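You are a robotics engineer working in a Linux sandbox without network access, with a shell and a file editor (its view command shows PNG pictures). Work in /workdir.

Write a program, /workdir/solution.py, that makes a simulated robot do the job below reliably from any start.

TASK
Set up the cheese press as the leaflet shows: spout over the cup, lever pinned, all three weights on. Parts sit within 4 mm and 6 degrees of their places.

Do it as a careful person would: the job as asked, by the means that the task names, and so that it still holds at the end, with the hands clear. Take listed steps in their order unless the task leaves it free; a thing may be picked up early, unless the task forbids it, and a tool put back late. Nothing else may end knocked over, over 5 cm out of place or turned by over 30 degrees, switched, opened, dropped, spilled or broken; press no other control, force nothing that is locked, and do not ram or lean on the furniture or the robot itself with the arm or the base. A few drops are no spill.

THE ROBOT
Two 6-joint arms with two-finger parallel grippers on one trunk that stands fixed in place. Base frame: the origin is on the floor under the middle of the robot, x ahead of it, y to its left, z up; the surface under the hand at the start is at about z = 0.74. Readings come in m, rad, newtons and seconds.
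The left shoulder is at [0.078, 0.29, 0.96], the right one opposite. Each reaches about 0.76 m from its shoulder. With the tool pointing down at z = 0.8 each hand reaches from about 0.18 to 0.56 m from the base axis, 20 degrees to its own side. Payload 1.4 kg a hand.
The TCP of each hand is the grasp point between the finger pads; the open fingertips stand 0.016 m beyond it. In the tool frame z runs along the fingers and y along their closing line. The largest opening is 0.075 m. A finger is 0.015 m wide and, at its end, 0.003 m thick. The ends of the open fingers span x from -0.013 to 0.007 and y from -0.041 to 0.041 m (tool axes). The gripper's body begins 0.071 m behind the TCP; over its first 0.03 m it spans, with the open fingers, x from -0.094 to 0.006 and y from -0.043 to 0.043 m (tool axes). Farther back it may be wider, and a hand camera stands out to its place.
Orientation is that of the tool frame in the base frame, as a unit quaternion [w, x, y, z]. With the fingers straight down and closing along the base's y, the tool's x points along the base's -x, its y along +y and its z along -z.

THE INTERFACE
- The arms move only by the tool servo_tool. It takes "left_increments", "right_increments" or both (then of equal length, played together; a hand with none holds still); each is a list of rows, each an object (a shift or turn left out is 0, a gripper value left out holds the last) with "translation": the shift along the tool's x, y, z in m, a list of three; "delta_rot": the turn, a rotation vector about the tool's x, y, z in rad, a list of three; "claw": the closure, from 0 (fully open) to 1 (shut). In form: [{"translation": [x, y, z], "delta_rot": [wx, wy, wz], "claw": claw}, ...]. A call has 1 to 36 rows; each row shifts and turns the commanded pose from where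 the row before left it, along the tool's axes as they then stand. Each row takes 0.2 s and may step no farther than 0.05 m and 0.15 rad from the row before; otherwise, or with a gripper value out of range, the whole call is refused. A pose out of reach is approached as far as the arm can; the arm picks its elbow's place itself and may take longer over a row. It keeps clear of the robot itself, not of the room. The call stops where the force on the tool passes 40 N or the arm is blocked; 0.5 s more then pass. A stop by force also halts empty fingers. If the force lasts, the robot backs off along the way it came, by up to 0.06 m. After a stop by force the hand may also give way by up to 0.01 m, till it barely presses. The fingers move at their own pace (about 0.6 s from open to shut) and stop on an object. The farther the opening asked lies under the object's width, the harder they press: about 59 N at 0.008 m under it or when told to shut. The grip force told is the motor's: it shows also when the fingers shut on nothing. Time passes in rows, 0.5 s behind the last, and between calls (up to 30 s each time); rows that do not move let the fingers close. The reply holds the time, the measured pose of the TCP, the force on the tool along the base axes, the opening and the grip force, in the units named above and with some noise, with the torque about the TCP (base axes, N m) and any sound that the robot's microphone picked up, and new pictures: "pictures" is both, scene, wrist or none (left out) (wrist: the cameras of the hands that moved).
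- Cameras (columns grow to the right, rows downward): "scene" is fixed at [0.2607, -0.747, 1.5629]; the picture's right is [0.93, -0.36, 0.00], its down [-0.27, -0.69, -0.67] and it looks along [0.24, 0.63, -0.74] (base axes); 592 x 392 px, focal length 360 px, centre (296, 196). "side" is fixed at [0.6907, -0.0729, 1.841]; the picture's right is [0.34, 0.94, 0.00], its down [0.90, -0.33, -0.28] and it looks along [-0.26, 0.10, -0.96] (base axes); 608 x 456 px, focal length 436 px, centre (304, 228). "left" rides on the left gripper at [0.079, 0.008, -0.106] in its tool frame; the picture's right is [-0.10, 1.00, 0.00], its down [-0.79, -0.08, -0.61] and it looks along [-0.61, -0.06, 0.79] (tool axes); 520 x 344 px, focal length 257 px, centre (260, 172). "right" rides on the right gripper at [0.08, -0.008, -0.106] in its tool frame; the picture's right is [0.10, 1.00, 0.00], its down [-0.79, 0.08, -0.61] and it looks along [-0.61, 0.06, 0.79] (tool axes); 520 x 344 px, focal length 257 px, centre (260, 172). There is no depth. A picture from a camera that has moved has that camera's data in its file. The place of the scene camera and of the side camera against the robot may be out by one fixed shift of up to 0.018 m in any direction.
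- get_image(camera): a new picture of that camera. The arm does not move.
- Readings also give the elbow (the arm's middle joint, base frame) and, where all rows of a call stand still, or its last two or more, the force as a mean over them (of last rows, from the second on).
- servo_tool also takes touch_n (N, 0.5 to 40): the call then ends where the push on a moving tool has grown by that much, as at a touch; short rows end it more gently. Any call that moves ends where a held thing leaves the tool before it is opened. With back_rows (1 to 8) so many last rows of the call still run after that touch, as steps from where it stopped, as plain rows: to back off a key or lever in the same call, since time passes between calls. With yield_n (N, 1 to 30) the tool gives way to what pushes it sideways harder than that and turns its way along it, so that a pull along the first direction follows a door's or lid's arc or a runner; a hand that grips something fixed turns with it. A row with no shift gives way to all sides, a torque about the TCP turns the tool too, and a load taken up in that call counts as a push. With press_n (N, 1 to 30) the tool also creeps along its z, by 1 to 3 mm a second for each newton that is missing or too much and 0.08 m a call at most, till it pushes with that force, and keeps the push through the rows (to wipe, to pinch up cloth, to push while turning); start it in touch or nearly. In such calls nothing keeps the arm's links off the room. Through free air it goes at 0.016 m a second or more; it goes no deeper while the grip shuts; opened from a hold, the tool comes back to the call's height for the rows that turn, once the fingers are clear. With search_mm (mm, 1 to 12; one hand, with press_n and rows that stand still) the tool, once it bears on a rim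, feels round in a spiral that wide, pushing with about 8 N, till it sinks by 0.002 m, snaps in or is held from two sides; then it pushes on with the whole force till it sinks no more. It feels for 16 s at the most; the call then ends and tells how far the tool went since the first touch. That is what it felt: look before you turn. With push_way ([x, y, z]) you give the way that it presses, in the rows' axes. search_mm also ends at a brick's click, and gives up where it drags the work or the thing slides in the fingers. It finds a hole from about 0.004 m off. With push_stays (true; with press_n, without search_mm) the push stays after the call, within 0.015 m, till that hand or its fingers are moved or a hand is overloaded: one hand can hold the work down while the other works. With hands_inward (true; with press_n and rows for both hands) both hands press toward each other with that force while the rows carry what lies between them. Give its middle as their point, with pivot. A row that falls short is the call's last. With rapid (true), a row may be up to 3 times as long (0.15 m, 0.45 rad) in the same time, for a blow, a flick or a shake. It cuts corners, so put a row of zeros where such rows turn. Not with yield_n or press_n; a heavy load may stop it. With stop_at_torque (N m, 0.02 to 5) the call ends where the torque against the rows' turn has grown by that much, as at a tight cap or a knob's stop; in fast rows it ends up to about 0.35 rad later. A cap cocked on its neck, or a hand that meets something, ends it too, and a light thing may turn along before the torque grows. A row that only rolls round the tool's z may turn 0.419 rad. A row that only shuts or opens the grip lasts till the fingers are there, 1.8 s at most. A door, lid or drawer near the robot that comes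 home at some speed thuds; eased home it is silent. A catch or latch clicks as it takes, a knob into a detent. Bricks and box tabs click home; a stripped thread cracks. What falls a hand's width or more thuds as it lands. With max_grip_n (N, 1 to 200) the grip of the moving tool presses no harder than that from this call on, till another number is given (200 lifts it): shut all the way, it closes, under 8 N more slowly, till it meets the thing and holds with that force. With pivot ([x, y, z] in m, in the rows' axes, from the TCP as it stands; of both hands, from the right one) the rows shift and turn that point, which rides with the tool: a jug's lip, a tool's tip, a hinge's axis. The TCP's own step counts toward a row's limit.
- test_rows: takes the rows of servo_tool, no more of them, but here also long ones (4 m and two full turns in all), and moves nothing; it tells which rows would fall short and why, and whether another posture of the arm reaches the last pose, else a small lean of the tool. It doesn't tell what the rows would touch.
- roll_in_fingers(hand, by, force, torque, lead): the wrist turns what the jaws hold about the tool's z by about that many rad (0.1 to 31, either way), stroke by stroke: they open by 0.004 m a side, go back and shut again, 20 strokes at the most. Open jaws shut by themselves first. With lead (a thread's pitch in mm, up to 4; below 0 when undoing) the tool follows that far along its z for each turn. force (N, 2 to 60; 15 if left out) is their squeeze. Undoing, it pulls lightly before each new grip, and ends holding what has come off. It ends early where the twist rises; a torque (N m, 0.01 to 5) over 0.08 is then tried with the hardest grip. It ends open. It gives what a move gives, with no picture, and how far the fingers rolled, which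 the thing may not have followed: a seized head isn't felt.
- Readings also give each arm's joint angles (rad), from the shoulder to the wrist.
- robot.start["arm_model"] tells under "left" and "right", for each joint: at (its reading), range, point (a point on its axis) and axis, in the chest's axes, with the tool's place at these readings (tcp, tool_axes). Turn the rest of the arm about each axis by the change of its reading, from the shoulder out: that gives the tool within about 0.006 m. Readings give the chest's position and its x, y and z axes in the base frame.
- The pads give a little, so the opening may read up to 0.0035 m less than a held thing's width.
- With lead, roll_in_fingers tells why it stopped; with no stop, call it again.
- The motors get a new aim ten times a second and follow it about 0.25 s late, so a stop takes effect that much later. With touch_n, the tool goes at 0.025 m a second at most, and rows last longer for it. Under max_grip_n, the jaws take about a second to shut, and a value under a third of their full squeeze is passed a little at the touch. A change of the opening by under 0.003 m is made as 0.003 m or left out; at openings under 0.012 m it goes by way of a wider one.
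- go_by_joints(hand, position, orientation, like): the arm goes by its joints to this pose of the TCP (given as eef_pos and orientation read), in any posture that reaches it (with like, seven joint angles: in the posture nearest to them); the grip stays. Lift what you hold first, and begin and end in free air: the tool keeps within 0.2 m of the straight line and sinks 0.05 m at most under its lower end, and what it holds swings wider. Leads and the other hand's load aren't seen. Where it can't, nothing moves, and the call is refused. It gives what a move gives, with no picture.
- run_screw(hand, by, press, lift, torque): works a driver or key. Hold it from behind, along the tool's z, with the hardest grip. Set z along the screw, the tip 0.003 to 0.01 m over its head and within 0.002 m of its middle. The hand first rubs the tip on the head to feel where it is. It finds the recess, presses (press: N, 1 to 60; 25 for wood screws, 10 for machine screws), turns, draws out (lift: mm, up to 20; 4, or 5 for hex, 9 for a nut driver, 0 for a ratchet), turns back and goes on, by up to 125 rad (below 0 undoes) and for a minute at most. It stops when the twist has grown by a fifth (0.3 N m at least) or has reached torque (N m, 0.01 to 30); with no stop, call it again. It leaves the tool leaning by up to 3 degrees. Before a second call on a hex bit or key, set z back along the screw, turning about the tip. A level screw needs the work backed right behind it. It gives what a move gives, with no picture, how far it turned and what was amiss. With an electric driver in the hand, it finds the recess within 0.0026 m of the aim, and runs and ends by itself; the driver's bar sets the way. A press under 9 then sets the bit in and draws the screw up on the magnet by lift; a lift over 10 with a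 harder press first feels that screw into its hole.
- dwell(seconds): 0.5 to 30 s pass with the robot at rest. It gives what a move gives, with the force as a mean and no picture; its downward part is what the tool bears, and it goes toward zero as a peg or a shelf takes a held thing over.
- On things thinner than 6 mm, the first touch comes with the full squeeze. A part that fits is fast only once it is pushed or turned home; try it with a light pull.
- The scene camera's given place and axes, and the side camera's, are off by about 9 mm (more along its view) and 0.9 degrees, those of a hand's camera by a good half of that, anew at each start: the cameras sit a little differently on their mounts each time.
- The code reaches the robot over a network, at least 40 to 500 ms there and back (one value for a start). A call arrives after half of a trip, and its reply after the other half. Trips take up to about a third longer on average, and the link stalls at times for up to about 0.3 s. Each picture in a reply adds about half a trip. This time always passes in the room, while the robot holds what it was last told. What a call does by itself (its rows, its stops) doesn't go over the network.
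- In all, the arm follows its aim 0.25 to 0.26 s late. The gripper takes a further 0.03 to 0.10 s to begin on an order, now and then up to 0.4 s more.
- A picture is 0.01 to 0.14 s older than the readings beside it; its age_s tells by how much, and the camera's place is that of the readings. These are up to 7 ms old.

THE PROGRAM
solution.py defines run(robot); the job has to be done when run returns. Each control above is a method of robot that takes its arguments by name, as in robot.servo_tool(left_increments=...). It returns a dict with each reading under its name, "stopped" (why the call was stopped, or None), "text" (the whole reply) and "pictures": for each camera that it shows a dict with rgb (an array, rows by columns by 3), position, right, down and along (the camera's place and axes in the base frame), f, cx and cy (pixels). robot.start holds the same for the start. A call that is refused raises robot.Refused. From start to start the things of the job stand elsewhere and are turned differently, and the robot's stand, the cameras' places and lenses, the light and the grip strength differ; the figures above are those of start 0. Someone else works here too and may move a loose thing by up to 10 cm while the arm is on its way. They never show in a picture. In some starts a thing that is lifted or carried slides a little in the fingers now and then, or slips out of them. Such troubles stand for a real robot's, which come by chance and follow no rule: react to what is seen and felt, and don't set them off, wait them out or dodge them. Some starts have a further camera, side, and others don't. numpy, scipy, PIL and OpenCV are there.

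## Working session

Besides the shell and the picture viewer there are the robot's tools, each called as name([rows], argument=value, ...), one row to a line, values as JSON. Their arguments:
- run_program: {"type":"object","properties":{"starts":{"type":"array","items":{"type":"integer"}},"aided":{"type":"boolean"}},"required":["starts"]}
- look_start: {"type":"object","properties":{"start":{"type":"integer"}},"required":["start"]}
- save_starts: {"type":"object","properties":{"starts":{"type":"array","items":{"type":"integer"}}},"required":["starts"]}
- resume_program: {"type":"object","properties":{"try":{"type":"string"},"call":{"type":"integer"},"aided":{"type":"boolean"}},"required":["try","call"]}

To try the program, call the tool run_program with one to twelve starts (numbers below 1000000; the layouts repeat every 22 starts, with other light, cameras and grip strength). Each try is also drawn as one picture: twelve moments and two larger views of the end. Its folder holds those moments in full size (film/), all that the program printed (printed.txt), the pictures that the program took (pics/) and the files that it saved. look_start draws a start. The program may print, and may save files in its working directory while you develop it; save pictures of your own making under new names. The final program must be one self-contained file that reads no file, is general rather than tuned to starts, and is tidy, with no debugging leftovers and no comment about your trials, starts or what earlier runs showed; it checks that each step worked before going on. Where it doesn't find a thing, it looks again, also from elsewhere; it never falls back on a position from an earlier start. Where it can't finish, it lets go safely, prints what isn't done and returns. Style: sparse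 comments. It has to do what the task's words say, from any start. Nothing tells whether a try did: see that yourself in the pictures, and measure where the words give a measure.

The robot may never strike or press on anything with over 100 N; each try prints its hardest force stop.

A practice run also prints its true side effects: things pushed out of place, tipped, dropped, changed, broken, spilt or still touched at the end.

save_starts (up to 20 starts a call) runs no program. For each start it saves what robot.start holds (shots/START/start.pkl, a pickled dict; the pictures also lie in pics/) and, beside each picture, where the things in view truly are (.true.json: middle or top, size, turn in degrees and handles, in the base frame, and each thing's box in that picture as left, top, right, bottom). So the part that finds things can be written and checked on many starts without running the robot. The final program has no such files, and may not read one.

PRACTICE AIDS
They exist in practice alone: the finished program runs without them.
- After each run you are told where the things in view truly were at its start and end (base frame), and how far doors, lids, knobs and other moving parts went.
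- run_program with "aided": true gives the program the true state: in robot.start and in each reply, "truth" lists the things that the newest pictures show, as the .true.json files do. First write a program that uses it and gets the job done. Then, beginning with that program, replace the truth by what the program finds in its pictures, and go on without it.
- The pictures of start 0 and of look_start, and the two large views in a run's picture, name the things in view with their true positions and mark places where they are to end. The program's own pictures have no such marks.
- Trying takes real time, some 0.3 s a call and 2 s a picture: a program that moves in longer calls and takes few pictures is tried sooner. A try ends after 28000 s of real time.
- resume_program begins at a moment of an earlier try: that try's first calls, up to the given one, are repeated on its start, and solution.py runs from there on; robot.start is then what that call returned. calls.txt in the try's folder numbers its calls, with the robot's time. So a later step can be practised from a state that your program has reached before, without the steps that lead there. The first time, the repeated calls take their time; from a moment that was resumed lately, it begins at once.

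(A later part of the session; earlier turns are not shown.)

```bash
cd /workdir && cat src/e_vision.py
```

```text
# ------------------------------------------------------------------- vision

class Eye:
    """A hand camera at some pose, and what stands in its way."""

    def __init__(self, world, arm, tool, width):
        self.world, self.arm = world, arm
        self.f, self.centre, self.size = arm.lens
        self.pose = tool @ arm.camera.local
        self.fingers = finger_poses(tool, width)
        other = world.other(arm)
        self.beads = body_beads(other.links, other.width)

    def pixels(self, P):
        return self.centre + self.f * P[..., :2] / np.maximum(P[..., 2:], 1e-3)

    def rays(self, rows_columns):
        uv = rows_columns[:, ::-1]
        return np.c_[(uv - self.centre) / self.f, np.ones(len(uv))] @ self.pose[:3, :3].T

    def ground(self, rows_columns):
        D = self.rays(rows_columns)
        return self.pose[:2, 3] + D[:, :2] * (TABLE - self.pose[2, 3]) / np.minimum(D[:, 2:], -0.01)

    def shows(self, P, screens):
        """Indices of the points that are in the picture and not behind anything."""
        C = apply(inv(self.pose), P)
        uv, eye = self.pixels(C), self.pose[:3, 3]
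        index = np.flatnonzero((C[:, 2] > 0.03) & (uv > 4).all(1) & (uv < self.size - 5).all(1))
        for shape, T, grow in screens:
            near = index[self.grazes(P[index], apply(T, shape.middle)[None], shape.radius)]
            if len(near):
                back = inv(T)
                index = np.setdiff1d(index, near[shape.hides(apply(back, P[near]), apply(back, eye), grow)], True)
        return index[~self.grazes(P[index], self.beads, RADII + 2 * MM)]

    def grazes(self, P, centres, radii):
        eye = self.pose[:3, 3]
        ray, off = P - eye, centres - eye
        length, along = (ray * ray).sum(1)[:, None], ray @ off.T
        t = np.clip(along / length, 0, 1)
        return ((off * off).sum(1) - 2 * t * along + t * t * length < radii ** 2).any(1)

    def screens(self, without=None):
        return ([(FINGER, T, 1.2 * MM) for T in self.fingers] + [(SHELF, EYE, 0.0)]
                + [(t.shape, t.pose, 0.3 * MM) for t in self.world.known() if t is not without])

    def sight(self, shape, T, screens, most=260):
        return Sight(self, shape, T, screens + [(shape, T, -0.2 * MM)], most)


class Sight:
    """The edges of one shape that one camera should see."""

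    def __init__(self, eye, shape, T, screens, most):
        self.eye, self.shape, self.T, self.screens = eye, shape, T, screens
        self.M = inv(eye.pose) @ T
        rows, weight, rim = shape.features(inv(self.M)[:3, 3])
        self.rows, self.weight, self.rim = rows, weight, rim
        stride = max(1, len(rows) // (3 * most))
        index = np.arange(0, len(rows), stride)
        index = index[eye.shows(apply(T, rows[index, 0]), screens)]
        if len(index) > most:
            stride *= len(index) / most
            index = index[np.linspace(0, len(index) - 1, most).astype(int)]
        self.rows, self.rim = rows[index], rim[index]
        self.length = np.minimum(self.project(np.zeros(6))[3] * stride, 12)
        self.weight = weight[index] * self.length

    def motion(self, P, z):
        """Pixels of points of the shape, and how they move with its twist."""
        M = self.M @ nudge(z)
        C = apply(M, P)
        D = np.zeros((len(P), 2, 3))
        D[:, 0, 0] = D[:, 1, 1] = 1
        D[:, :, 2] = -C[:, :2] / C[:, 2:]
        D = D * (self.eye.f / C[:, 2])[:, None, None] @ M[:3, :3]
        return self.eye.pixels(C), np.concatenate([D, -D @ skew(P)], 2)

    def project(self, z):
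        uv, J = self.motion(self.rows[:, 0], z)
        along = (J[:, :, :3] @ self.rows[:, 1, :, None])[..., 0]
        normal = unit(along[:, ::-1] * [-1, 1])
        out = (J[:, :, :3] @ self.rows[:, 2:].sum(1)[:, :, None])[..., 0]
        normal *= np.where((normal * out).sum(1) < 0, -1, 1)[:, None]
        return uv, normal, J, norm(along, axis=1) * STEP

    def rates(self, z):
        uv, normal, J, _ = self.project(z)
        return uv, normal, (normal[:, None] @ J)[:, 0]

    def bare(self, z):
        """The share of the shape's surface at which the picture shows only the table."""
        P = apply(self.T @ nudge(z), self.shape.skin)
        P = P[self.eye.shows(P, self.screens[:-1])]
        u, v = self.eye.pixels(apply(inv(self.eye.pose), P)).round().astype(int).T
        return self.eye.green()[v, u].sum() / (len(P) + 25)


class View(Eye):
    """A picture that was taken."""

    def __init__(self, world, arm, picture):
        super().__init__(world, arm, arm.tool, arm.width)
        self.rgb = picture['rgb']
        self.image = cv2.GaussianBlur(self.rgb.astype(np.float32), (0, 0), 0.6)
        self.painted = None

    def labels(self):
        """The tint of each pixel, judged against the table's."""
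        if self.painted is None:
            r, g, b = np.moveaxis(np.log(self.image + 4) - self.arm.table, -1, 0)
            red, blue = r - g, b - g
            grey, wood = (blue > 0.07) & (red < 0.32), (red > 0.6) | (red > 0.44) & (blue + 1.1 * red > 0.34)
            self.painted = np.select(
                [(red < 0.09) & (np.abs(blue + 0.03) < 0.15) & (g < 0.6), blue - red > 0.3, grey & (g < -0.12), grey,
                 blue + 1.1 * red < 0.05, (red > 0.32) & (g < -0.3), wood],
                [GREEN, BLUE, BLACK, WHITE, BRASS, DARK, RED], PALE).astype(np.uint8)
        return self.painted

    def green(self):
        return cv2.erode(np.uint8(self.labels() == GREEN), np.ones((5, 5), np.uint8))

    @functools.lru_cache(5)
    def edge_maps(self):
        """Edge strength in eight directions, at three degrees of blur."""
        gx, gy = (cv2.Sobel(self.image, cv2.CV_32F, *d) / 8 for d in ((1, 0), (0, 1)))
        xx, yy, xy = (np.einsum('ijk,ijk->ij', a, b) for a, b in ((gx, gx), (gy, gy), (gx, gy)))
        power = [np.sqrt(np.maximum(c * c * xx + s * s * yy + 2 * c * s * xy, 0))
                 for c, s in ((math.cos(a), math.sin(a)) for a in np.arange(8) * math.pi / 8)]
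        strength, maps = [np.clip((power[k] - 1.7 * power[k - 4] - 3) / 15, 0, 1) for k in range(8)], {}
        for r in (1, 3, 6):
            disc = cv2.getStructuringElement(cv2.MORPH_ELLIPSE, (2 * r + 1,) * 2)
            wide = [cv2.GaussianBlur(cv2.dilate(s, disc), (0, 0), 0.7 * r) for s in strength]
            layers = np.stack([m - 0.7 * cv2.blur(m, (41, 41)) for m in wide]).astype(np.float16)
            maps[r] = np.pad(layers, ((0, 0), (1, 1), (1, 1)), constant_values=0.1)
        return maps

    def nearest_edge(self, uv, normal, reach):
        """Offset of the likeliest edge along each normal, and how clear it is."""
        d = np.arange(-reach - 1.5, reach + 1.6, 0.5)
        profile = 0
        for side in (-1, 0, 1):
            X = ((uv + side * normal[:, ::-1] * [1, -1])[:, None] + d[:, None] * normal[:, None]).astype(np.float32)
            profile = profile + cv2.remap(self.image, X[..., 0], X[..., 1], cv2.INTER_LINEAR,
                                          borderMode=cv2.BORDER_REPLICATE) / 3
        G = norm(profile[:, 4:] - profile[:, :-4], axis=2) / 2
        d, middle = d[3:-3], G[:, 1:-1]
        peak = (middle >= G[:, :-2]) & (middle > G[:, 2:]) & (middle > 4.5)
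        merit = peak * np.minimum(middle, 25) * np.exp(-(d / reach) ** 2)
        i, j = np.arange(len(uv)), merit.argmax(1)
        a, b, c = G[i, j], G[i, j + 1], G[i, j + 2]
        offset = d[j] + 0.25 * np.clip((a - c) / np.minimum(a - 2 * b + c, -1e-6), -1, 1)
        return offset, (merit.max(1) > 0) * np.minimum(b / 14, 1)


def about_middle(shape, T, cov):
    """A covariance along the room's axes at the shape's middle, as one of its own twist."""
    A = adjoint(inv(T) @ pose(apply(T, shape.middle)))
    return A @ cov @ A.T


def root(cov):
    values, vectors = np.linalg.eigh(cov)
    return vectors * np.sqrt(np.maximum(values, 0))


def anneal(sights, cov, random, tries=3000):
    """The twist within cov that lays the edges best onto those in the pictures."""
    L, total = root(cov), sum(s.weight.sum() for s in sights)
    picks = [random.choice(len(s.rows), max(1, int(160 * s.weight.sum() / total)), p=s.weight / s.weight.sum())
             for s in sights]

    def linear(x):
        for s, i in zip(sights, picks):
            uv, normal, J, _ = s.project(L @ x)
            way = np.round(np.arctan2(normal[i, 1], normal[i, 0]) * 8 / math.pi).astype(int) % 8
            yield s.eye, uv[i] - J[i] @ L @ x, way, J[i].reshape(-1, 6) @ L

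    def score(X, blur):
        merit = -0.5 * (X * X).sum(1)
        for view, uv, way, J in parts:
            U = np.clip(uv + (X @ J.T).reshape(len(X), -1, 2) + 1.5, 0, view.size + 1).astype(int)
            merit += 0.6 * view.edge_maps()[blur][way, U[..., 1], U[..., 0]].sum(1, dtype=np.float32)
        return merit

    parts = list(linear(np.zeros(6)))
    J = np.concatenate([p[3] for p in parts])
    _, gain, axes = np.linalg.svd(J / math.sqrt(len(J) / 2), full_matrices=False)
    X = 1.2 * random.standard_normal((int(tries * np.clip(gain[0] / 10, 0.2, 4)), 6))
    for blur, pixels, keep in ((6, 4, 150), (6, 3, 100), (3, 2, 60), (3, 1.5, 40), (1, 1, 20), (1, 0.6, 10)):
        if blur < 6 or gain[0] > 4:
            X = X[np.argsort(-score(X, blur))[:keep]]
            if gain[0] > 10 and blur == 3:
                parts = list(linear(X[0]))
            Y = np.repeat(X, 600 // keep, 0)
            X = np.r_[X, Y + (random.standard_normal(Y.shape) * np.minimum(pixels / (gain + 1e-9), 0.5)) @ axes]
    return L @ X[score(X, 1).argmax()]


EDGE_TRUST, SWELL, KEEN = 0.3, 0.2, 0.4


def align(sights, cov, z, mean=np.zeros(6)):
    """Refines a twist on the nearest edges; also gives its information and the share of edges found.

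    A seventh unknown lets the whole outline swell or shrink a little, as it does with blur and shade."""
    z, mean, cov = np.r_[z, 0], np.r_[mean, 0], block_diag(cov, 1)
    for reach in (3.5, 2.5, 2, 2):
        found = []
        for s in sights:
            uv, normal, A = s.rates(z[:6])
            A = np.c_[A, s.rim * np.hypot(SWELL, SWELL * MM * norm(A[:, :3], axis=1))]
            offset, clear = s.eye.nearest_edge(uv + z[6] * A[:, 6:] * normal, normal, reach)
            found.append((A, offset + A @ z, clear * s.weight))
        A, target, weight = (np.concatenate(column) for column in zip(*found))
        for _ in range(3):
            miss = target - A @ z
            W = EDGE_TRUST * weight / (1 + (miss / (0.4 * reach)) ** 2) ** 2
            information, gradient = A.T @ (A * W[:, None]), A.T @ (W * target)
            z = mean + cov @ np.linalg.solve(np.eye(7) + information @ cov, gradient - information @ mean)
    hits, tied = weight * np.exp(-(target - A @ z) ** 2), information[:6, 6] / (information[6, 6] + 1)
    return (z[:6], information[:6, :6] - np.outer(tied, information[6, :6]), gradient[:6] - tied * gradient[6],
            hits.sum() / sum(s.weight.sum() for s in sights))


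def blur_of(sight, cov):
    """How far, in pixels, the edges may be from where they are expected."""
    A = sight.rates(np.zeros(6))[2]
    return math.sqrt(np.average(((A @ cov) * A).sum(1), weights=sight.weight))


Match = namedtuple('Match', 'share bare information gradient')


def match(view, thing, cov):
    """How a thing fits a picture near where it is expected; None if too little of it is in view."""
    sight, z = view.sight(thing.shape, thing.pose, view.screens(thing)), np.zeros(6)
    if sight.weight.sum() < 40:
        return None
    if blur_of(sight, cov) > 1.3:
        z = anneal([sight], cov, view.world.random)
        moved = view.sight(thing.shape, thing.pose @ nudge(z), sight.screens[:-1])
        if moved.weight.sum() < 40:
            return None
        sight.rows, sight.weight, sight.rim = moved.rows, moved.weight, moved.rim
    z, information, gradient, share = align([sight], cov, z)
    return Match(share, sight.bare(z) > (0.3 if thing.kind == 'pan' else 0.06), information, gradient)


def track(view, thing, slip=None, content=0.35):
    """Updates the filter from one thing in one picture. True: seen, False: not there, None: can't tell."""
    camera = view.arm.camera
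    view.pose, view.fingers = camera.pose, finger_poses(view.arm.tool, view.arm.width)
    cov = thing.doubt(camera)
    best, thing.share = match(view, thing, cov), 0.0
    if best and slip is not None and (best.bare or best.share < content):
        for scale in (0.3, 1):
            other = match(view, thing, cov + scale * slip)
            if other and not other.bare and other.share > (0.5 if best.bare else max(0.55, KEEN + (1 - KEEN) * best.share)):
                thing.loosen(scale * slip)
                best = other
    if best:
        thing.share = best.share
    if not best or best.bare or best.share < 0.35:
        return False if best and best.bare else None
    floor = about_middle(thing.shape, thing.pose, spread(2.5, 1) if thing.kind in ('rack', 'leaflet') else spread(0.15, 0.06))
    damping = np.linalg.inv(np.eye(6) + best.information @ floor)
    view.world.learn(thing, camera, damping @ best.information, damping @ best.gradient)
    return True


def finger_slip(thing):
    A = adjoint(inv(thing.local))
    return A @ spread((6, 1, 6), (3, 12, 3)) @ A.T


def regain(view, thing):
    """Looks whether a held thing has swung round between the fingers."""
    local, options = thing.local, []
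    for angle in (20, -20, 40, -40, 60, -60, 85, -85):
        thing.local = rot(1, angle * DEG) @ local
        found = match(view, thing, thing.doubt(view.arm.camera) + finger_slip(thing))
        if found and not found.bare and found.share > 0.6:
            options.append((found.share, thing.local))
    thing.local = max(options, key=lambda option: option[0], default=(0, local))[1]
    if options:
        thing.loosen(finger_slip(thing))
    return bool(options) and track(view, thing)


class Jaws:
    """The outline of the open fingers, as a shape."""

    def __init__(self, width):
        rows = np.concatenate([edge_rows(stations(a, b), unit(b - a), UP, UP)
                               for a, b in zip(FINGER_OUTLINE, FINGER_OUTLINE[1:])])
        rows[:, 0, 1] += width / 2
        self.rows = np.r_[rows, rows * [1, -1, 1]]

    def features(self, eye):
        return self.rows, np.full(len(self.rows), 0.7), np.zeros(len(self.rows), bool)


def find_mount(view):
    """Learns from the fingers how the camera sits on the hand."""
    arm = view.arm
    sight = Sight(view, Jaws(arm.width), arm.tool, [], 260)
    cov = arm.doubt(arm.camera)
    z = anneal([sight], 2.5 * cov, view.world.random, 8000)
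    z, information, gradient, share = align([sight], cov, z)
    if share > 0.6:
        view.world.learn(arm, arm.camera, information, gradient)
    return share > 0.6
```

```bash
cd /workdir && cat src/f_search.py src/g_room.py
```

```text
# ----------------------------------------------------------- finding things

LIKENESS = np.array([
    # green pale red brass black white blue dark hidden
    [1, 0, 0, 0, 0, 0, 0, 0, 0],
    [-2.5, 1, -0.1, 0.3, -0.4, 0.2, -0.4, 0.2, 0],
    [-2.5, 0, 1, 0, -0.3, -0.4, -0.4, 0.8, 0],
    [-1.2, 0.1, 0, 1.3, -0.3, -0.2, -0.4, 0.2, 0],
    [-2.5, -0.3, -0.4, -0.4, 1, 0, 0, -0.1, 0],
    [-2.5, 0.5, -0.4, -0.2, 0.1, 1, -0.4, -0.2, 0],
    [-2.0, 0.6, -0.4, -0.4, 0.3, 0.7, 1.8, -0.1, 0],
    [-2.5, -0.1, 0.7, -0.1, 0.2, -0.4, -0.4, 1, 0],
    [1, 1, 1, 1, 1, 1, 1, 1, 0],
    [-0.8, 0.2, -0.4, -0.2, 0.5, 1.4, -0.4, -0.2, 0]], np.float32)
LOOKALIKES = {'lever': [shift(z=10) @ rot(2, a) @ rot(0, b) @ shift(z=-10) for a, b in grid((0, math.pi), (0, HALF))],
              'post': [shift(z=z) @ rot(0, a) @ rot(2, b) for z, a in ((0, 0), (182, math.pi)) for b in (0, HALF)],
              'plunger': [EYE, rot(2, HALF)], 'rack': [EYE, rot(2, math.pi)]}


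class Top:
    """The outline of as much of the table as has been seen."""

    def __init__(self, views, earlier=None):
        P = [earlier.corners] if earlier else [[(0.35, 0), (0.4, 0), (0.35, 0.05)]]
        for view in views:
            ground = view.ground(4 * np.argwhere(view.green()[::4, ::4]))
            P.append(ground[norm(ground - view.pose[:2, 3], axis=1) < 0.9])
        P = np.concatenate(P)
        outline = cv2.convexHull(P[P[:, 0] > 0.12].astype(np.float32))
        hull = ConvexHull(cv2.approxPolyDP(outline, 0.003, True)[:, 0])
        self.corners, self.sides = hull.points[hull.vertices], hull.equations

    def beyond(self, P):
        return (P[..., :2] @ self.sides[:, :2].T + self.sides[:, 2]).max(-1)


@functools.lru_cache(None)
def resting_poses(shape):
    """The ways in which a shape can lie on a flat top."""
    if shape is SHAPES['pin']:
        return shape.upright @ rot(1, np.arange(6) * 60 * DEG)
    points = shape.edges[:, 0]
    hull, poses = ConvexHull(points), []
    for corners, (*normal, offset) in zip(points[hull.simplices], hull.equations):
        shares = np.linalg.lstsq((corners - shape.centre).T, normal, rcond=None)[0]
        if shares.min() > -1e-6 and all(T[2, :3] @ normal > -0.99 for T in poses):
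            poses.append(pose(-offset * UP, Rotation.align_vectors([-UP], [normal])[0].as_matrix()))
    return np.array(poses)


class Clues:
    """The colours in some pictures that neither the robot nor the known things account for."""

    def __init__(self, views, thing):
        self.views, self.shape, self.random = views, thing.shape, thing.world.random
        self.tints, self.rays, self.top = sorted(set(thing.shape.tints)), [], Top(views, thing.world.top)
        self.leaflet = thing.world.things['leaflet']
        main = np.bincount(thing.shape.tints).argmax()
        self.maps = [self.paint(view, thing, main) for view in views]
        self.rays = np.concatenate(self.rays)

    def paint(self, view, thing, main):
        labels = view.labels()[::2, ::2].copy()
        pixels = np.argwhere(np.isin(labels, (PALE, RED, DARK, BLACK)))
        labels[tuple(pixels[self.top.beyond(view.ground(2 * pixels)) > -0.004].T)] = HIDDEN
        for shape, T, _ in view.screens(thing):
            for solid in shape.solids:
                C = apply(inv(view.pose) @ T, solid.rows[:, 0])
                uv = view.pixels(C[C[:, 2] > 0.02]) / 2
                if len(uv) > 2:
                    cover = cv2.fillConvexPoly(np.zeros_like(labels), cv2.convexHull(uv.round().astype(np.int32)), 1)
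                    alike = (LIKENESS[solid.tint] > 0.1) | (shape in (FINGER, SHELF))
                    labels[(cv2.dilate(cover, None) > 0) & alike[labels]] = HIDDEN
        C = apply(inv(view.pose), view.beads)
        for (u, v), r in zip(view.pixels(C[C[:, 2] > 0.05]) / 2, (view.f * RADII / C[:, 2])[C[:, 2] > 0.05]):
            cv2.circle(labels, (int(u), int(v)), int(0.6 * r), HIDDEN, -1)
        D = view.rays(2 * np.argwhere(LIKENESS[main][labels] > 0.75))
        self.rays.append(np.stack(np.broadcast_arrays(view.pose[:3, 3], D), 1)[D[:, 2] < -0.1])
        maps = cv2.GaussianBlur(LIKENESS[[GREEN, HIDDEN] + self.tints].T[labels], (0, 0), 0.7)
        return np.pad(maps, ((1, 1), (1, 1), (0, 0)))

    def hints(self, cells):
        """How much of the thing's colour is seen at each place, from 0 to 1."""
        eye, D = np.moveaxis(self.rays[::1 + len(self.rays) // 3000], 1, 0)
        spots = eye + D * (TABLE + 0.015 - eye[:, 2:]) / D[:, 2:]
        counts = np.sqrt((cdist(cells, spots) < 0.03).sum(1))
        return counts / (counts.max() + 1)

    def merit(self, T, n=40, m=40, skin=None):
        """How well the colours fit each of the poses, at n points inside and m around."""
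        P = apply(T, np.r_[self.shape.skin[:n] if skin is None else skin, self.shape.halo[:m]]).astype(np.float32)
        layer = 2 + np.searchsorted(self.tints, self.shape.tints[:n])
        total, seen, free = 0, 1.0, P[:, n:, 2] < TABLE
        for view, maps in zip(self.views, self.maps):
            C = apply(inv(view.pose).astype(np.float32), P)
            u, v = np.moveaxis(np.clip(view.pixels(C) / 2 + 1.5, 0, view.size // 2 + 1).astype(int), -1, 0)
            total = total + maps[v[:, :n], u[:, :n], layer].mean(1)
            seen = seen + maps[v[:, :n], u[:, :n], 1].mean(1)
            free = np.maximum(free, maps[v[:, n:], u[:, n:], 0])
        sunk = (P[:, :n, 2] < TABLE - 2 * MM).mean(1) + 0.3 * (self.top.beyond(P[:, :8]) > 0.02).mean(1)
        return total / seen * (1 + 1 / len(self.views)) + 0.6 * free.mean(1) - 3 * sunk

    def varied(self, T, merit, toll):
        """Orders poses by merit, less a toll for each better one at the same place."""
        cell = np.round(apply(T, self.shape.middle[None])[:, 0, :2] / 0.05) @ [100, 1]
        order = np.lexsort((-merit, cell))
        rank = np.arange(len(T)) - np.searchsorted(cell[order], cell[order])
        return order[np.argsort(toll * rank - merit[order])]

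    def guesses(self, attitudes, free, near):
        """Poses with the given attitudes, or with any, that fit the colours."""
        n, random = 50000, self.random
        if not len(self.rays):
            return []
        T = rot(2, random.uniform(0, 2 * math.pi, n)) @ attitudes[random.integers(len(attitudes), size=n)]
        if free:
            T = nudge(np.c_[np.zeros((n, 3)), random.normal(0, 1, (n, 3)) * 0.7 * random.random((n, 1)) ** 2]) @ T
            T[:, 2, 3] += 0.06 * random.random(n) ** 1.5 - apply(T, self.shape.skin[:20])[..., 2].min(1)
        T[:, 2, 3] += TABLE
        point = apply(T, self.shape.skin[random.integers(len(self.shape.skin), size=n), None])[:, 0]
        eye, D = np.moveaxis(self.rays[random.integers(len(self.rays), size=n)], 1, 0)
        T[:, :3, 3] += eye + D * ((point[:, 2] - eye[:, 2]) / D[:, 2])[:, None] - point
        middle = apply(T, self.shape.middle[None])[:, 0]
        possible = (self.top.beyond(middle) < 0) & (near is None or norm(middle - near, axis=1) < 0.25)
        if self.leaflet.known:
            x, y, _ = apply(inv(self.leaflet.pose), middle).T
            possible &= (y < 0) | (np.abs(x) > 0.21)
        T = T[possible]
        T = T[self.varied(T, random.random(len(T)), 0.005)[:16000 if self.shape.radius > 0.06 or free else 4000]]
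        if not len(T):
            return []
        T = T[self.varied(T, self.merit(T, 7, 1), 0.01)[:1500]]
        merit = self.merit(T, 25, 15)
        axes = np.array([1, 1, free] + [1.2 / self.shape.radius * a for a in (free, free, 1)])
        wide = max(10, self.shape.radius / MM / 5)
        for size in np.geomspace(wide, 1.3, 7 + 4 * free):
            keep = 60 if size > 9 else 30 if size > 4 else 12
            T = T[self.varied(T, merit, 0.06)[:keep]]
            twists = random.standard_normal((500 // keep, len(T), 6)) * axes * size * MM
            twists[0] = 0
            about = pose(apply(T, self.shape.middle[None])[:, 0])
            T = about @ nudge(twists.reshape(-1, 6)).reshape(-1, len(T), 4, 4) @ inv(about) @ T
            merit = self.merit(T.reshape(-1, 4, 4)).reshape(T.shape[:2])
            T, merit = T[merit.argmax(0), np.arange(T.shape[1])], merit.max(0)
        if self.shape is SHAPES['pan']:
            turned = T[:, None] @ rot(2, np.arange(0, 360, 6) * DEG)
            spout = grid((-6, 0, 6), (-70, -80, -88, -96), (7,)) * MM
            T = turned[np.arange(len(T)), self.merit(turned.reshape(-1, 4, 4), 12, 1, spout).reshape(len(T), -1).argmax(1)]
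            merit = self.merit(T)
        best = []
        for i in np.argsort(-merit):
            marks = apply(T[i], self.shape.skin[:30])
            if all(np.abs(self.shape.distance(apply(inv(B), marks))).max() > 6 * MM for B in best):
                best.append(T[i])
        return best[:3]


def fit(views, thing, T, cov, most=200):
    """Lays a thing's edges onto those in several pictures; gives the pose and the share of edges found."""
    for doubt in (cov, cov / 4):
        sights = [v.sight(thing.shape, T, v.screens(thing), most) for v in views]
        sights = [s for s in sorted(sights, key=lambda s: -s.weight.sum())[:4] if s.weight.sum() > 25]
        if not sights:
            return T, 0.0
        views, doubt = [s.eye for s in sights], about_middle(thing.shape, T, doubt)
        z = align(sights, doubt, anneal(sights, doubt, thing.world.random, 1500))[0]
        T = T @ nudge(z)
    slip = about_middle(thing.shape, T, spread(1.3, 0.4))
    shares = [align([s], slip, z, z)[3] for s in sights]
    return T, np.average(shares, weights=[s.weight.sum() ** 0.5 for s in sights])


def find(views, thing, near=None, roughly=False):
    """Looks for a thing in pictures, anywhere on the table; tells whether it was found."""
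    shape, clues, found = thing.shape, Clues(views, thing), []
    lying = shape.radius < 0.15 or thing.kind == 'lever'
    rests = resting_poses(shape)
    stages = [(shape.upright[None], 0), (rests, 0), (rests, 1), (rests, 1)]
    for stage, (attitudes, free) in enumerate(stages if lying else stages[:1]):
        turn = min(10, 0.35 / shape.radius)
        cov = spread((4, 4, 4 if free else 0.7), (turn if free else 0.3,) * 2 + (turn,))
        for T in clues.guesses(attitudes, free, near):
            T, share = fit(views, thing, T, spread(14, 4) if roughly else cov)
            toppled = T[2, 2] < 0.5 and thing.kind in ('cup', 'pan', 'mold', 'follower')
            found.append((share + 0.5 * clues.merit(T[None], 150, 150)[0] - 0.04 * min(stage, 2) - 0.1 * toppled, share, T, cov))
        if found and max(f[0] for f in found) > 1.0:
            break
    merit, share, T, cov = max(found, key=lambda f: f[0], default=(0, 0, EYE, 0))
    thing.debug = [(round(float(f[0]), 2), round(float(f[1]), 2)) for f in found]
    if merit < 0.88 or share < 0.4:
        return False
    if thing.kind in LOOKALIKES:
        T = max((fit(views, thing, T @ S, cov / 9, 900) for S in LOOKALIKES[thing.kind]), key=lambda f: f[1])[0]
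    if thing.kind in ('bar', 'lever', 'weight') and T[2, 2] < -0.2:
        T = T @ pose(shape.middle) @ rot(0, math.pi) @ pose(-shape.middle)
    if roughly:
        camera = views[0].arm.camera
        thing.reset(inv(camera.pose) @ T, about_middle(shape, T, spread(3, 0.7)), camera)
        thing.attach(None)
    else:
        thing.reset(T, about_middle(shape, T, spread(2, min(3, 0.12 / shape.radius))))
    thing.known, thing.fitted, thing.share = True, False, share
    lay_down(thing, 12 if roughly else 1)
    return True


def lay_down(thing, leeway=1):
    """Takes in that a thing rests on the table, where it nearly seems to."""
    T, centre = thing.pose, thing.shape.centre
    rests = resting_poses(thing.shape)
    rest = rests[np.argmax(rests[:, 2, :3] @ T[2, :3])]
    at = apply(T, centre)
    sink = at[2] - TABLE - apply(rest, centre)[2]
    lean = np.cross(T[:3, :3] @ rest[2, :3], UP)
    if abs(sink) < 3 * MM * leeway and norm(lean) < min(0.06, 3 * MM / thing.shape.radius) * leeway:
        T = pose(at - sink * UP) @ nudge(np.r_[0, 0, 0, lean]) @ pose(-at) @ T
        A = adjoint(inv(thing.pose) @ pose(at))
        thing.world.assume(thing, None, T, A @ spread((500, 500, 0.3), (0.1, 0.1, 90)) @ A.T)


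# -------------------------------------------------- keeping clear of things

FAR, WALL, CRUISE = 0.035, 0.65, TABLE + 0.215
PACE = np.array([1.3, 1.2, 1.0, 0.7, 0.7, 0.5])


def gaps_to(shape, T, P, radii):
    """The least room between a shape at the pose T and each row of spheres."""
    off = P - apply(T, shape.middle)
    gaps = np.sqrt(np.einsum('...i,...i', off, off)) - shape.radius - radii
    near = gaps < FAR
    if near.any():
        Q, radii = apply(inv(T), P[near]), np.broadcast_to(radii, near.shape)[near]
        boxed = np.maximum.reduce(list((np.abs(Q - shape.middle) + shape.low - shape.middle).T))
        closer = boxed - radii < FAR
        boxed[closer] = shape.distance(Q[closer])
        gaps[near] = boxed - radii
    return gaps.min(-1)


def gaps_between(P, radii, others, other_radii):
    """The least room between each row of spheres and one set of other spheres."""
    gaps = np.full(P.shape[:-1], FAR)
    radii = np.broadcast_to(radii, gaps.shape)
    low, high = others.min(0) - 0.13, others.max(0) + 0.13
    near = np.flatnonzero(((P > low) & (P < high)).all(-1))
    for part in np.array_split(near, 1 + len(near) // 10000):
        apart = cdist(P.reshape(-1, 3)[part], others) - other_radii
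        gaps.flat[part] = apart.min(1) - radii.flat[part]
    return gaps.min(-1)


class Room:
    """What one arm has to keep clear of; beside is a posture in which to imagine the other arm."""

    def __init__(self, arm, without=(), beside=None):
        world, other, self.arm = arm.world, arm.world.other(arm), arm
        skipped = [*without, arm.held, None if beside is None else other.held]
        self.shapes = [(t.shape, t.pose) for t in world.known() if t not in skipped] + [(SHELF, EYE)]
        self.beads = body_beads(other.links if beside is None else other.frames(beside), other.width)

    def gaps(self, P, radii):
        above = (P[..., 2] - radii).min(-1) - TABLE
        gaps = [np.minimum(3 * above + MM, above + 8 * MM), WALL - (np.abs(P[..., 1]) + radii).max(-1)]
        gaps += [gaps_to(shape, T, P, radii) for shape, T in self.shapes]
        return np.minimum.reduce(gaps + [gaps_between(P, radii, self.beads, RADII) - 6 * MM])

    def clearance(self, Q, width=None, loaded=False):
        """The least room at each posture; none where the posture can't be had."""
        gaps, valid = np.full(Q.shape[:-1], -1.0), slack(Q) > 0
        width = np.broadcast_to(self.arm.width if width is None else width, valid.shape).ravel()
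        held, index = self.arm.held, np.flatnonzero(valid)
        for part in np.array_split(index, 1 + len(index) // 600) if len(index) else ():
            frames = self.arm.frames(Q.reshape(-1, 6)[part])
            P = body_beads(frames, width[part])
            room = [self.gaps(P, RADII)]
            if loaded and held:
                T = frames[6] @ held.local
                room += [self.gaps(apply(T, held.shape.probes), MM),
                         gaps_to(held.shape, EYE, apply(inv(T), P[:, :LINKS]), RADII[:LINKS])]
            gaps.flat[part] = np.minimum.reduce(room)
        return gaps


def lowest(arm, Q):
    """The height of the lowest point of the hand and of what it holds."""
    T = arm.frames(Q)[6]
    z = (hand_beads(T, arm.width)[..., 2] - HAND[:, 3]).min(-1)
    return np.minimum(z, apply(T @ arm.held.local, arm.held.shape.probes)[..., 2].min(-1)) if arm.held else z


def route(arm, goal, width, margin=0.016):
    """Postures to pass on a free way to the goal, above the things on the table; None if there is no way."""
    room, random, ends = Room(arm), arm.world.random, np.array([arm.q, goal])
    tools, given = arm.frames(ends)[6], room.clearance(ends, width, True)

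    def free(Q):
        away = norm((Q[:, None] - ends) * PACE, axis=2)
        need = np.minimum((given - 1.5 * MM + 0.06 * away).min(1), margin)
        return room.clearance(Q, width, True) > need

    def clear(a, b):
        return free(np.linspace(a, b, 3 + int(norm((b - a) * PACE) / 0.03))).all()

    def rise(q, tool):
        stairs = [q]
        while lowest(arm, stairs[-1]) < CRUISE and len(stairs) < 9:
            tool = shift(z=40) @ tool
            higher = arm.solve(tool)
            if slack(higher) < 0.08:
                higher = stairs[-1] - [0, 0.08, 0, 0, 0, 0]
                tool = arm.frames(higher)[6]
            if not clear(stairs[-1], higher):
                break
            stairs.append(higher)
        return stairs

    if norm(tools[0, :3, 3] - tools[1, :3, 3]) < 0.08 and turn_of(inv(tools[0]) @ tools[1]) < 0.7 and clear(*ends):
        return [goal]
    up, down = rise(arm.q, tools[0]), rise(goal, tools[1])
    if clear(up[-1], down[-1]):
        return up[1:] + down[::-1]
    stairs = np.array(up + down[::-1])
    blend = random.uniform(-0.2, 1.2, (900, 1))
    nodes = up[-1] + blend * (down[-1] - up[-1]) + random.normal(0, 0.55, (900, 6)) * random.random((900, 1)) ** 0.7
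    nodes = nodes[slack(nodes) > 0.1][:400]
    nodes = np.r_[stairs, nodes[free(nodes)][:220]]
    low = np.clip((CRUISE - lowest(arm, nodes)) / 0.06, 0, 3)
    cost, checked = (cdist(nodes * PACE, nodes * PACE) + 0.15) * (1 + low + low[:, None]), set()
    for _ in range(400):
        before = dijkstra(cost, indices=0, return_predecessors=True)[1]
        way = [len(stairs) - 1]
        while way[-1] > 0:
            way.append(before[way[-1]])
        if way[-1] < 0:
            break
        for a, b in zip(way, way[1:]):
            if (a, b) not in checked and not clear(nodes[a], nodes[b]):
                cost[a, b] = cost[b, a] = np.inf
                break
            checked.add((a, b))
        else:
            return list(nodes[way[-2::-1]])
    return route(arm, goal, width, margin / 2) if margin > 0.01 else None
```

```bash
cd /workdir && cat src/h_plan.py
```

```text
# ------------------------------------------------------------ planning grips

X, Y, Z = np.eye(3)
STANDOFF = 0.055
DEEP, MIDDLE, TIP = (-2, 0, 0), (-1, 0, 6), (1.5, 0, 9.5)

# point between the pads, closing line, width, spots on the pad that may meet the point, cost
PINCHES = {
    'cup': [((0, 0, 23), X, 52.7, [DEEP, MIDDLE], 0)],
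    'pan': [((*(59.15 * way[:2]), 12.5), way, 3.5, [(-4, 0, 8), TIP], 0) for way in rot(2, np.arange(24) * 15 * DEG)[:, :3, 0]],
    'mold': [((42.8, 0, z), X, 5, [(-4, 0, 8), TIP], cost) for z, cost in ((47, 0), (50, 0.2))],
    'follower': [((0, 0, 23), X, 31.8, [MIDDLE, TIP], 0)],
    'post': [((0, 0, z), way, width, [DEEP], cost) for z, cost in ((55, 0.2), (78, 0), (100, 0.1))
             for way, width in ((X, 34), (Y, 46))] + [
        ((0, 0, z), way, width, [DEEP], cost) for z, cost in ((134, 0.6), (165, 1.5)) for way, width in ((X, 22), (Y, 34))],
    'bar': [((x, 0, 11), Y, 52, [MIDDLE, TIP], x / 90) for x in (0, 25, 55)]
    + [((45, y, 9), Z, 18, [MIDDLE], 0) for y in (-13, 13)] + [((110, 0, 11), X, 16.2, [TIP], 2)],
    'plunger': [((0, 0, z), way, width, [DEEP], cost) for z, cost in ((56, 0), (62, 0.1), (68, 0.4))
                for way, width in ((X, 22), (Y, 34))]
    + [((0, 0, 25), way, 20, [DEEP, MIDDLE], 1) for way in (X, Y)],
    'lever': [((x, 0, z), Y, 14, spots, abs(x) / 90 + cost) for x in (-90, -45, 0, 45, 90)
              for z, spots, cost in ((11, [MIDDLE, TIP], 0), (15, [TIP], 0.8))]
    + [((x, 0, 10), Z, 20, [MIDDLE, TIP], abs(x) / 200) for x in (-101, -11, 85)],
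    'pin': [((0, -23, 0), X, 20, [MIDDLE, TIP], 0), ((0, -23, 1.5), X, 20, [TIP], 0.2), ((0, 12, 0), X, 7.8, [TIP], 2.5)],
    'spindle': [((0, 0, z), X, 8.6, [DEEP, MIDDLE, TIP], cost) for z, cost in ((38, 0.1), (50, 0), (68, 0.5))],
    'weight': [((0, 0, z), X, 52, [MIDDLE, TIP], cost) for z, cost in ((8, 0), (10.5, 0.2))]
    + [((17, 0, 7.5), Z, 15, [MIDDLE], 1)],
}
Grips = namedtuple('Grips', 'poses widths costs')
SKEWABLE = {'post': 2, 'plunger': 2, 'lever': 0}  # the axis about which closing fingers may turn it square
Berth = namedtuple('Berth', 'cost grip width opening way held')
Move = namedtuple('Move', 'cost arm first kind at berth second', defaults=(None,))


def some(rows, index):
    return type(rows)(*(column[index] for column in rows))


@functools.lru_cache(None)
def grips_for(thing):
    """Poses of the tool, in a thing's frame, in which the fingers fit round it."""
    rows = []
    for point, way, width, spots, cost in PINCHES[thing.kind]:
        across = unit(np.cross(way, Z)) if abs(way[2]) < 0.5 else X
        at = pose(np.array(point) * MM, np.c_[across, way, np.cross(across, way)])
        for (rank, spot), flip, angle in itertools.product(enumerate(spots), (0, math.pi), np.arange(24) * 15 * DEG):
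            rows.append((at @ rot(1, angle) @ rot(2, flip) @ inv(shift(*spot)), width * MM, cost + 0.15 * rank))
    grips = Grips(*map(np.array, zip(*rows)))
    shut, parted = (gaps_to(thing.shape, EYE, hand_beads(grips.poses, grips.widths + more), HAND[:, 3])
                    for more in (0, 14 * MM))
    grips = some(grips._replace(costs=grips.costs + np.maximum(-shut / MM - 0.5, 0) * 0.3), (shut > -2.5 * MM) & (parted > MM))
    twins = cdist((thing.turns[len(thing.turns) // 2] @ grips.poses).reshape(-1, 16), grips.poses.reshape(-1, 16))
    return some(grips, ~np.tril(twins < 1e-6, -1).any(1))


def strain(Q):
    room = slack(Q)
    return np.where(room > 0.05, 2 * np.maximum(1 - room / 0.35, 0) ** 2 + 0.03 * ((Q[..., 4] - HALF) ** 2 + Q[..., 5] ** 2), np.inf)


def crowding(gaps, least=2.5 * MM):
    cost = 2 * np.maximum(1 - gaps / (13 * MM), 0) ** 2 + 2 * np.maximum(least - gaps, 0) / MM
    return np.where(gaps > least - 3 * MM, cost, np.inf)


def berths(arm, thing, T, grips, carry, askew=False, room=None):
    """For each grip, the best way to take or leave a thing at the pose T, from which it moves by carry."""
    room, count = room or Room(arm, [thing], arm.world.other(arm).home), len(grips.costs)
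    angles = np.array((0, -14, 14, -27, 27) if askew and thing.kind in SKEWABLE else (0,)) * DEG
    centre = pose(thing.shape.middle)
    skews = centre @ rot(SKEWABLE.get(thing.kind, 2), np.repeat(angles, len(thing.turns))) @ inv(centre)
    held = np.tile(thing.turns, (len(angles), 1, 1))[:, None] @ grips.poses
    G, extra = skews[:, None] @ held, 9 * np.repeat(angles, len(thing.turns)) ** 2 + 0.5 * (turn_of(skews) > 0.1)
    Q = arm.solve(pose(np.outer((0, 0.3, 0.65, 1), carry))[:, None, None] @ T @ G)
    cost = strain(Q).max(0) + extra[:, None]
    ok = np.isfinite(cost)
    cost[ok] += crowding(room.clearance(Q[0][ok], np.broadcast_to(grips.widths, ok.shape)[ok] + 12 * MM))
    turn = np.argsort(cost, axis=0)[:3 if count > 5 else 8]
    turn, index = (a[np.isfinite(cost[turn, np.arange(count)])] for a in np.broadcast_arrays(turn, np.arange(count)))
    best = Berth(np.full(count, np.inf), grips.poses.copy(), grips.widths, np.zeros(count), np.zeros((count, 3)),
                 grips.poses.copy())
    if not len(index):
        return best
    G, held, Q, widths = G[turn, index], held[turn, index], Q[:, turn, index], grips.widths[index]
    cost = strain(Q).max(0) + extra[turn] + 0.5 * crowding(room.clearance(Q, widths).min(0))
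    for way, more in itertools.product((-G[:, :3, 2], np.tile(T[2, :3], (len(G), 1))), (32 * MM, 15 * MM)):
        path, opening = pose(np.multiply.outer((0, 0.22, 0.5, 1), way) * STANDOFF) @ G, np.minimum(widths + more, WIDEST)
        own = gaps_to(thing.shape, EYE, hand_beads(path, opening), HAND[:, 3]).min(0)
        Q = arm.solve(T @ path)
        Q[:, (own < -2 * MM) | np.isinf(cost)] = np.nan
        total = (cost + 0.4 * crowding(own, MM) + crowding(room.clearance(Q, opening).min(0))
                 + 0.5 * strain(Q).max(0) + 0.2 * (more < 0.02))
        for i in np.flatnonzero(np.isfinite(total)):
            if total[i] < best.cost[index[i]]:
                for column, values in zip(best, (total, G, widths, opening, way, held)):
                    column[index[i]] = values[i]
    return best


def cheapest(grips, costs, most):
    """The best grips, each with its whole cost, and their numbers."""
    index = np.argsort(grips.costs + costs)[:most]
    index = index[np.isfinite(costs[index])]
    return some(grips._replace(costs=grips.costs + costs), index), index


def relays(thing, givers, takers):
    """Ways to put a thing down on the table, so that it can be taken again in a better grip."""
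    rests, world = resting_poses(thing.shape), thing.world
    rest = rests[np.argmax(np.abs(rests[:, 2, 2]) < 0.9 if thing.kind == 'spindle' else rests[:, 2, 2])]
    turns = thing.turns
    x, y, yaw = grid(np.arange(0.26, 0.56, 0.04), np.arange(-0.44, 0.45, 0.04),
                     np.arange(0, 360, 20 if len(turns) < 24 or thing.kind == 'spindle' else 360) * DEG).T
    spots = pose(np.c_[x, y, 0 * x + TABLE]) @ rot(2, yaw) @ rest
    spots[:, :2, 3] -= apply(spots, thing.shape.centre[None])[:, 0, :2] - np.c_[x, y]
    P = apply(spots, thing.shape.skin[:40])
    gaps = np.minimum.reduce([gaps_to(t.shape, t.pose, P, 0) for t in world.known() if t is not thing])
    across, behind = apply(inv(world.base.pose), spots[:, :3, 3]).T[:2]
    index = np.flatnonzero((gaps > 0.02) & (world.top.beyond(P).max(1) < -0.02) & ((behind < -0.1) | (np.abs(across - 0.05) > 0.26)))
    index = world.random.permutation(index)[:500]
    spots, total, sides = spots[index], 0.5 * np.maximum(1 - gaps[index] / FAR, 0), []
    parties = [(givers, shift(z=3)), (takers, EYE)][:1 + bool(takers)]
    for options, up in parties:
        sides.append([])
        for arm, grips in options.items():
            above = (hand_beads(up @ rest @ turns[:, None] @ grips.poses, grips.widths)[..., 2] - HAND[:, 3]).min(-1) > 0
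            index = np.flatnonzero(above.any(0))[:10]
            if len(index):
                turn, k = np.nonzero(above[:, index])
                cost = strain(arm.solve(spots[:, None] @ turns[turn] @ grips.poses[index[k]])) + grips.costs[index[k]]
                sides[-1].append((arm, index, cost.min(1)))
        total = total + np.min([cost for _, _, cost in sides[-1]] + [np.full(len(spots), np.inf)], axis=0)
    for _ in range(7):
        if not np.isfinite(total).any():
            return
        i, found = total.argmin(), []
        total += 1.0 * (norm(spots[:, :3, 3] - spots[i, :3, 3], axis=1) < 0.07)
        for (options, up), side in zip(parties, sides):
            arm, index, _ = min(side, key=lambda option: option[2][i])
            grips = some(options[arm], index)
            fits = berths(arm, thing, up @ spots[i], grips, 0.04 * UP)
            k = np.argmin(grips.costs + fits.cost)
            found.append((grips.costs[k] + fits.cost[k], arm, index[k], some(fits, k)))
        yield Move(sum(option[0] for option in found), found[0][1], found[0][2], 'relay', spots[i], found[0][3])


def handovers(thing, giver, gives, takes):
    """Ways to pass a thing to the other hand; the berths are those of the giver and of the taker."""
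    world, turns = thing.world, thing.turns[::1 + len(thing.turns) // 12]
    taker, random, few = world.other(giver), world.random, np.r_[0:2 * len(FINGER_BEADS):2, -len(HAND_BEADS):0]
    G = (turns[:, None] @ takes.poses).reshape(-1, 4, 4)
    widths, costs = np.tile(takes.widths, len(turns)), np.tile(takes.costs, len(turns))
    opening, steps = np.minimum(widths + 30 * MM, WIDEST), pose(np.outer((0, -0.5, -1), Z) * STANDOFF)[:, None]
    given = np.minimum(gives.widths + 24 * MM, WIDEST)
    path = hand_beads(G @ steps, opening)
    costs = costs + crowding(gaps_to(thing.shape, EYE, path, HAND[:, 3]).min(0), MM) / 3
    pairs = np.array([crowding(gaps_between(path[:, :, few], HAND[few, 3], hand_beads(T @ steps[:, 0], width)[:, few].reshape(-1, 3),
                                            np.tile(HAND[few, 3], 3)).min(0) / 1.7 - 6 * MM) + cost + costs
                      for T, width, cost in zip(gives.poses, given, gives.costs)])
    i, j = np.unravel_index(np.argsort(pairs, axis=None)[:60], pairs.shape)
    n = 2500
    tools = pose(random.uniform((0.3, -0.15, 0.9), (0.55, 0.15, 1.12), (n, 3))) @ heading(
        *random.uniform((-40, 10, -115), (90, 105, 115), (n, 3)).T * np.c_[[taker.side, 1, 1]])
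    tools = tools[slack(taker.solve(tools)) > 0.25][:900]
    at = tools[:, None] @ inv(G[j])
    total = pairs[i, j] + strain(taker.solve(tools))[:, None] + strain(giver.solve(at @ gives.poses[i]))
    total += (1 - at[..., 2, 2]) * (3 if thing.kind == 'mold' else 0.15)
    rooms = [Room(arm, [thing], world.other(arm).home) for arm in (giver, taker)]
    for a, b in zip(*np.unravel_index(np.argsort(total + 0.3 * random.random(total.shape), axis=None)[:60], total.shape)):
        T, first, second = at[a, b], gives.poses[i[b]], G[j[b]]
        Q = [arm.solve(T @ grip @ steps[:, 0]) for arm, grip in ((giver, first), (taker, second))]
        if np.isinf(total[a, b] + strain(np.array(Q)).max()):
            continue
        P = body_beads(giver.frames(Q[0]), given[i[b]]), body_beads(taker.frames(Q[1]), opening[j[b]])
        gaps = [room.clearance(q, WIDEST).min() for room, q in zip(rooms, Q)]
        gaps += [rooms[0].gaps(apply(T, thing.shape.probes), 0)]
        gaps += [gaps_to(thing.shape, T, p[:, :LINKS], RADII[:LINKS]).min() for p in P]
        gaps += [gaps_between(p[:, :LINKS], RADII[:LINKS], o[0], RADII).min() for p, o in (P, P[::-1])]
        yield Move(total[a, b] + crowding(min(gaps) / 2.7, 6 * MM), giver, i[b], 'handover', T,
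                   Berth(0, first, gives.widths[i[b]], given[i[b]], -first[:3, 2], first),
                   Berth(0, second, widths[j[b]], opening[j[b]], -second[:3, 2], second))


def pickups(arm, thing, lift, shunned=(), room=None):
    """The grips in which an arm has a thing or can take it, and their berths."""
    if thing.holder:
        own = Grips(inv(thing.local)[None], np.array([arm.width]), np.zeros(1))
        return own, Berth(np.zeros(1), own.poses, own.widths, own.widths, Z[None], own.poses)
    first = berths(arm, thing, thing.pose, grips_for(thing), lift, True, room)
    for T in shunned:
        first.cost[turn_of(inv(T) @ thing.pose @ first.grip) < 0.3] += 1.5
    return grips_for(thing), first


def plan(thing, goal, carry, lift, fitters, shunned=()):
    """The best next move toward the goal; its field 'first' is the berth at which to take the thing.

    Without fitters, the thing is only to be laid aside."""
    holder, moves, givers, firsts = thing.holder, [], {}, {}
    finals = {arm: berths(arm, thing, goal, grips_for(thing), carry) for arm in fitters}
    for arm in [holder] if holder else thing.world.arms:
        own, first = pickups(arm, thing, lift, shunned)
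        givers[arm], numbers = cheapest(own, first.cost, 24)
        firsts[arm] = some(first, numbers)
        if arm in fitters:
            final = berths(arm, thing, goal, own, carry) if holder else finals[arm]
            cost = own.costs + first.cost + final.cost
            k = cost.argmin()
            moves.append(Move(cost[k], arm, some(first, k), 'fit', goal, some(final, k)))
    if all(move.cost > (6 if holder else 3.5) for move in moves):
        takers = {arm: cheapest(grips_for(thing), finals[arm].cost, 30)[0] for arm in fitters}
        more = [move._replace(cost=move.cost + 2) for move in relays(thing, givers, takers)]
        for arm in givers:
            takes = takers.get(thing.world.other(arm))
            if takes and len(takes.costs) and len(givers[arm].costs):
                more += [move._replace(cost=move.cost + 3.5) for move in handovers(thing, arm, givers[arm], takes)]
        moves += [move._replace(first=some(firsts[move.arm], move.first)) for move in more]
    moves = [move for move in moves if np.isfinite(move.cost)]
    if moves:
        return min(moves, key=lambda move: move.cost)
    if holder and fitters:
        return plan(thing, goal, carry, lift, ())
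    raise Trouble('no way to grip it')
```

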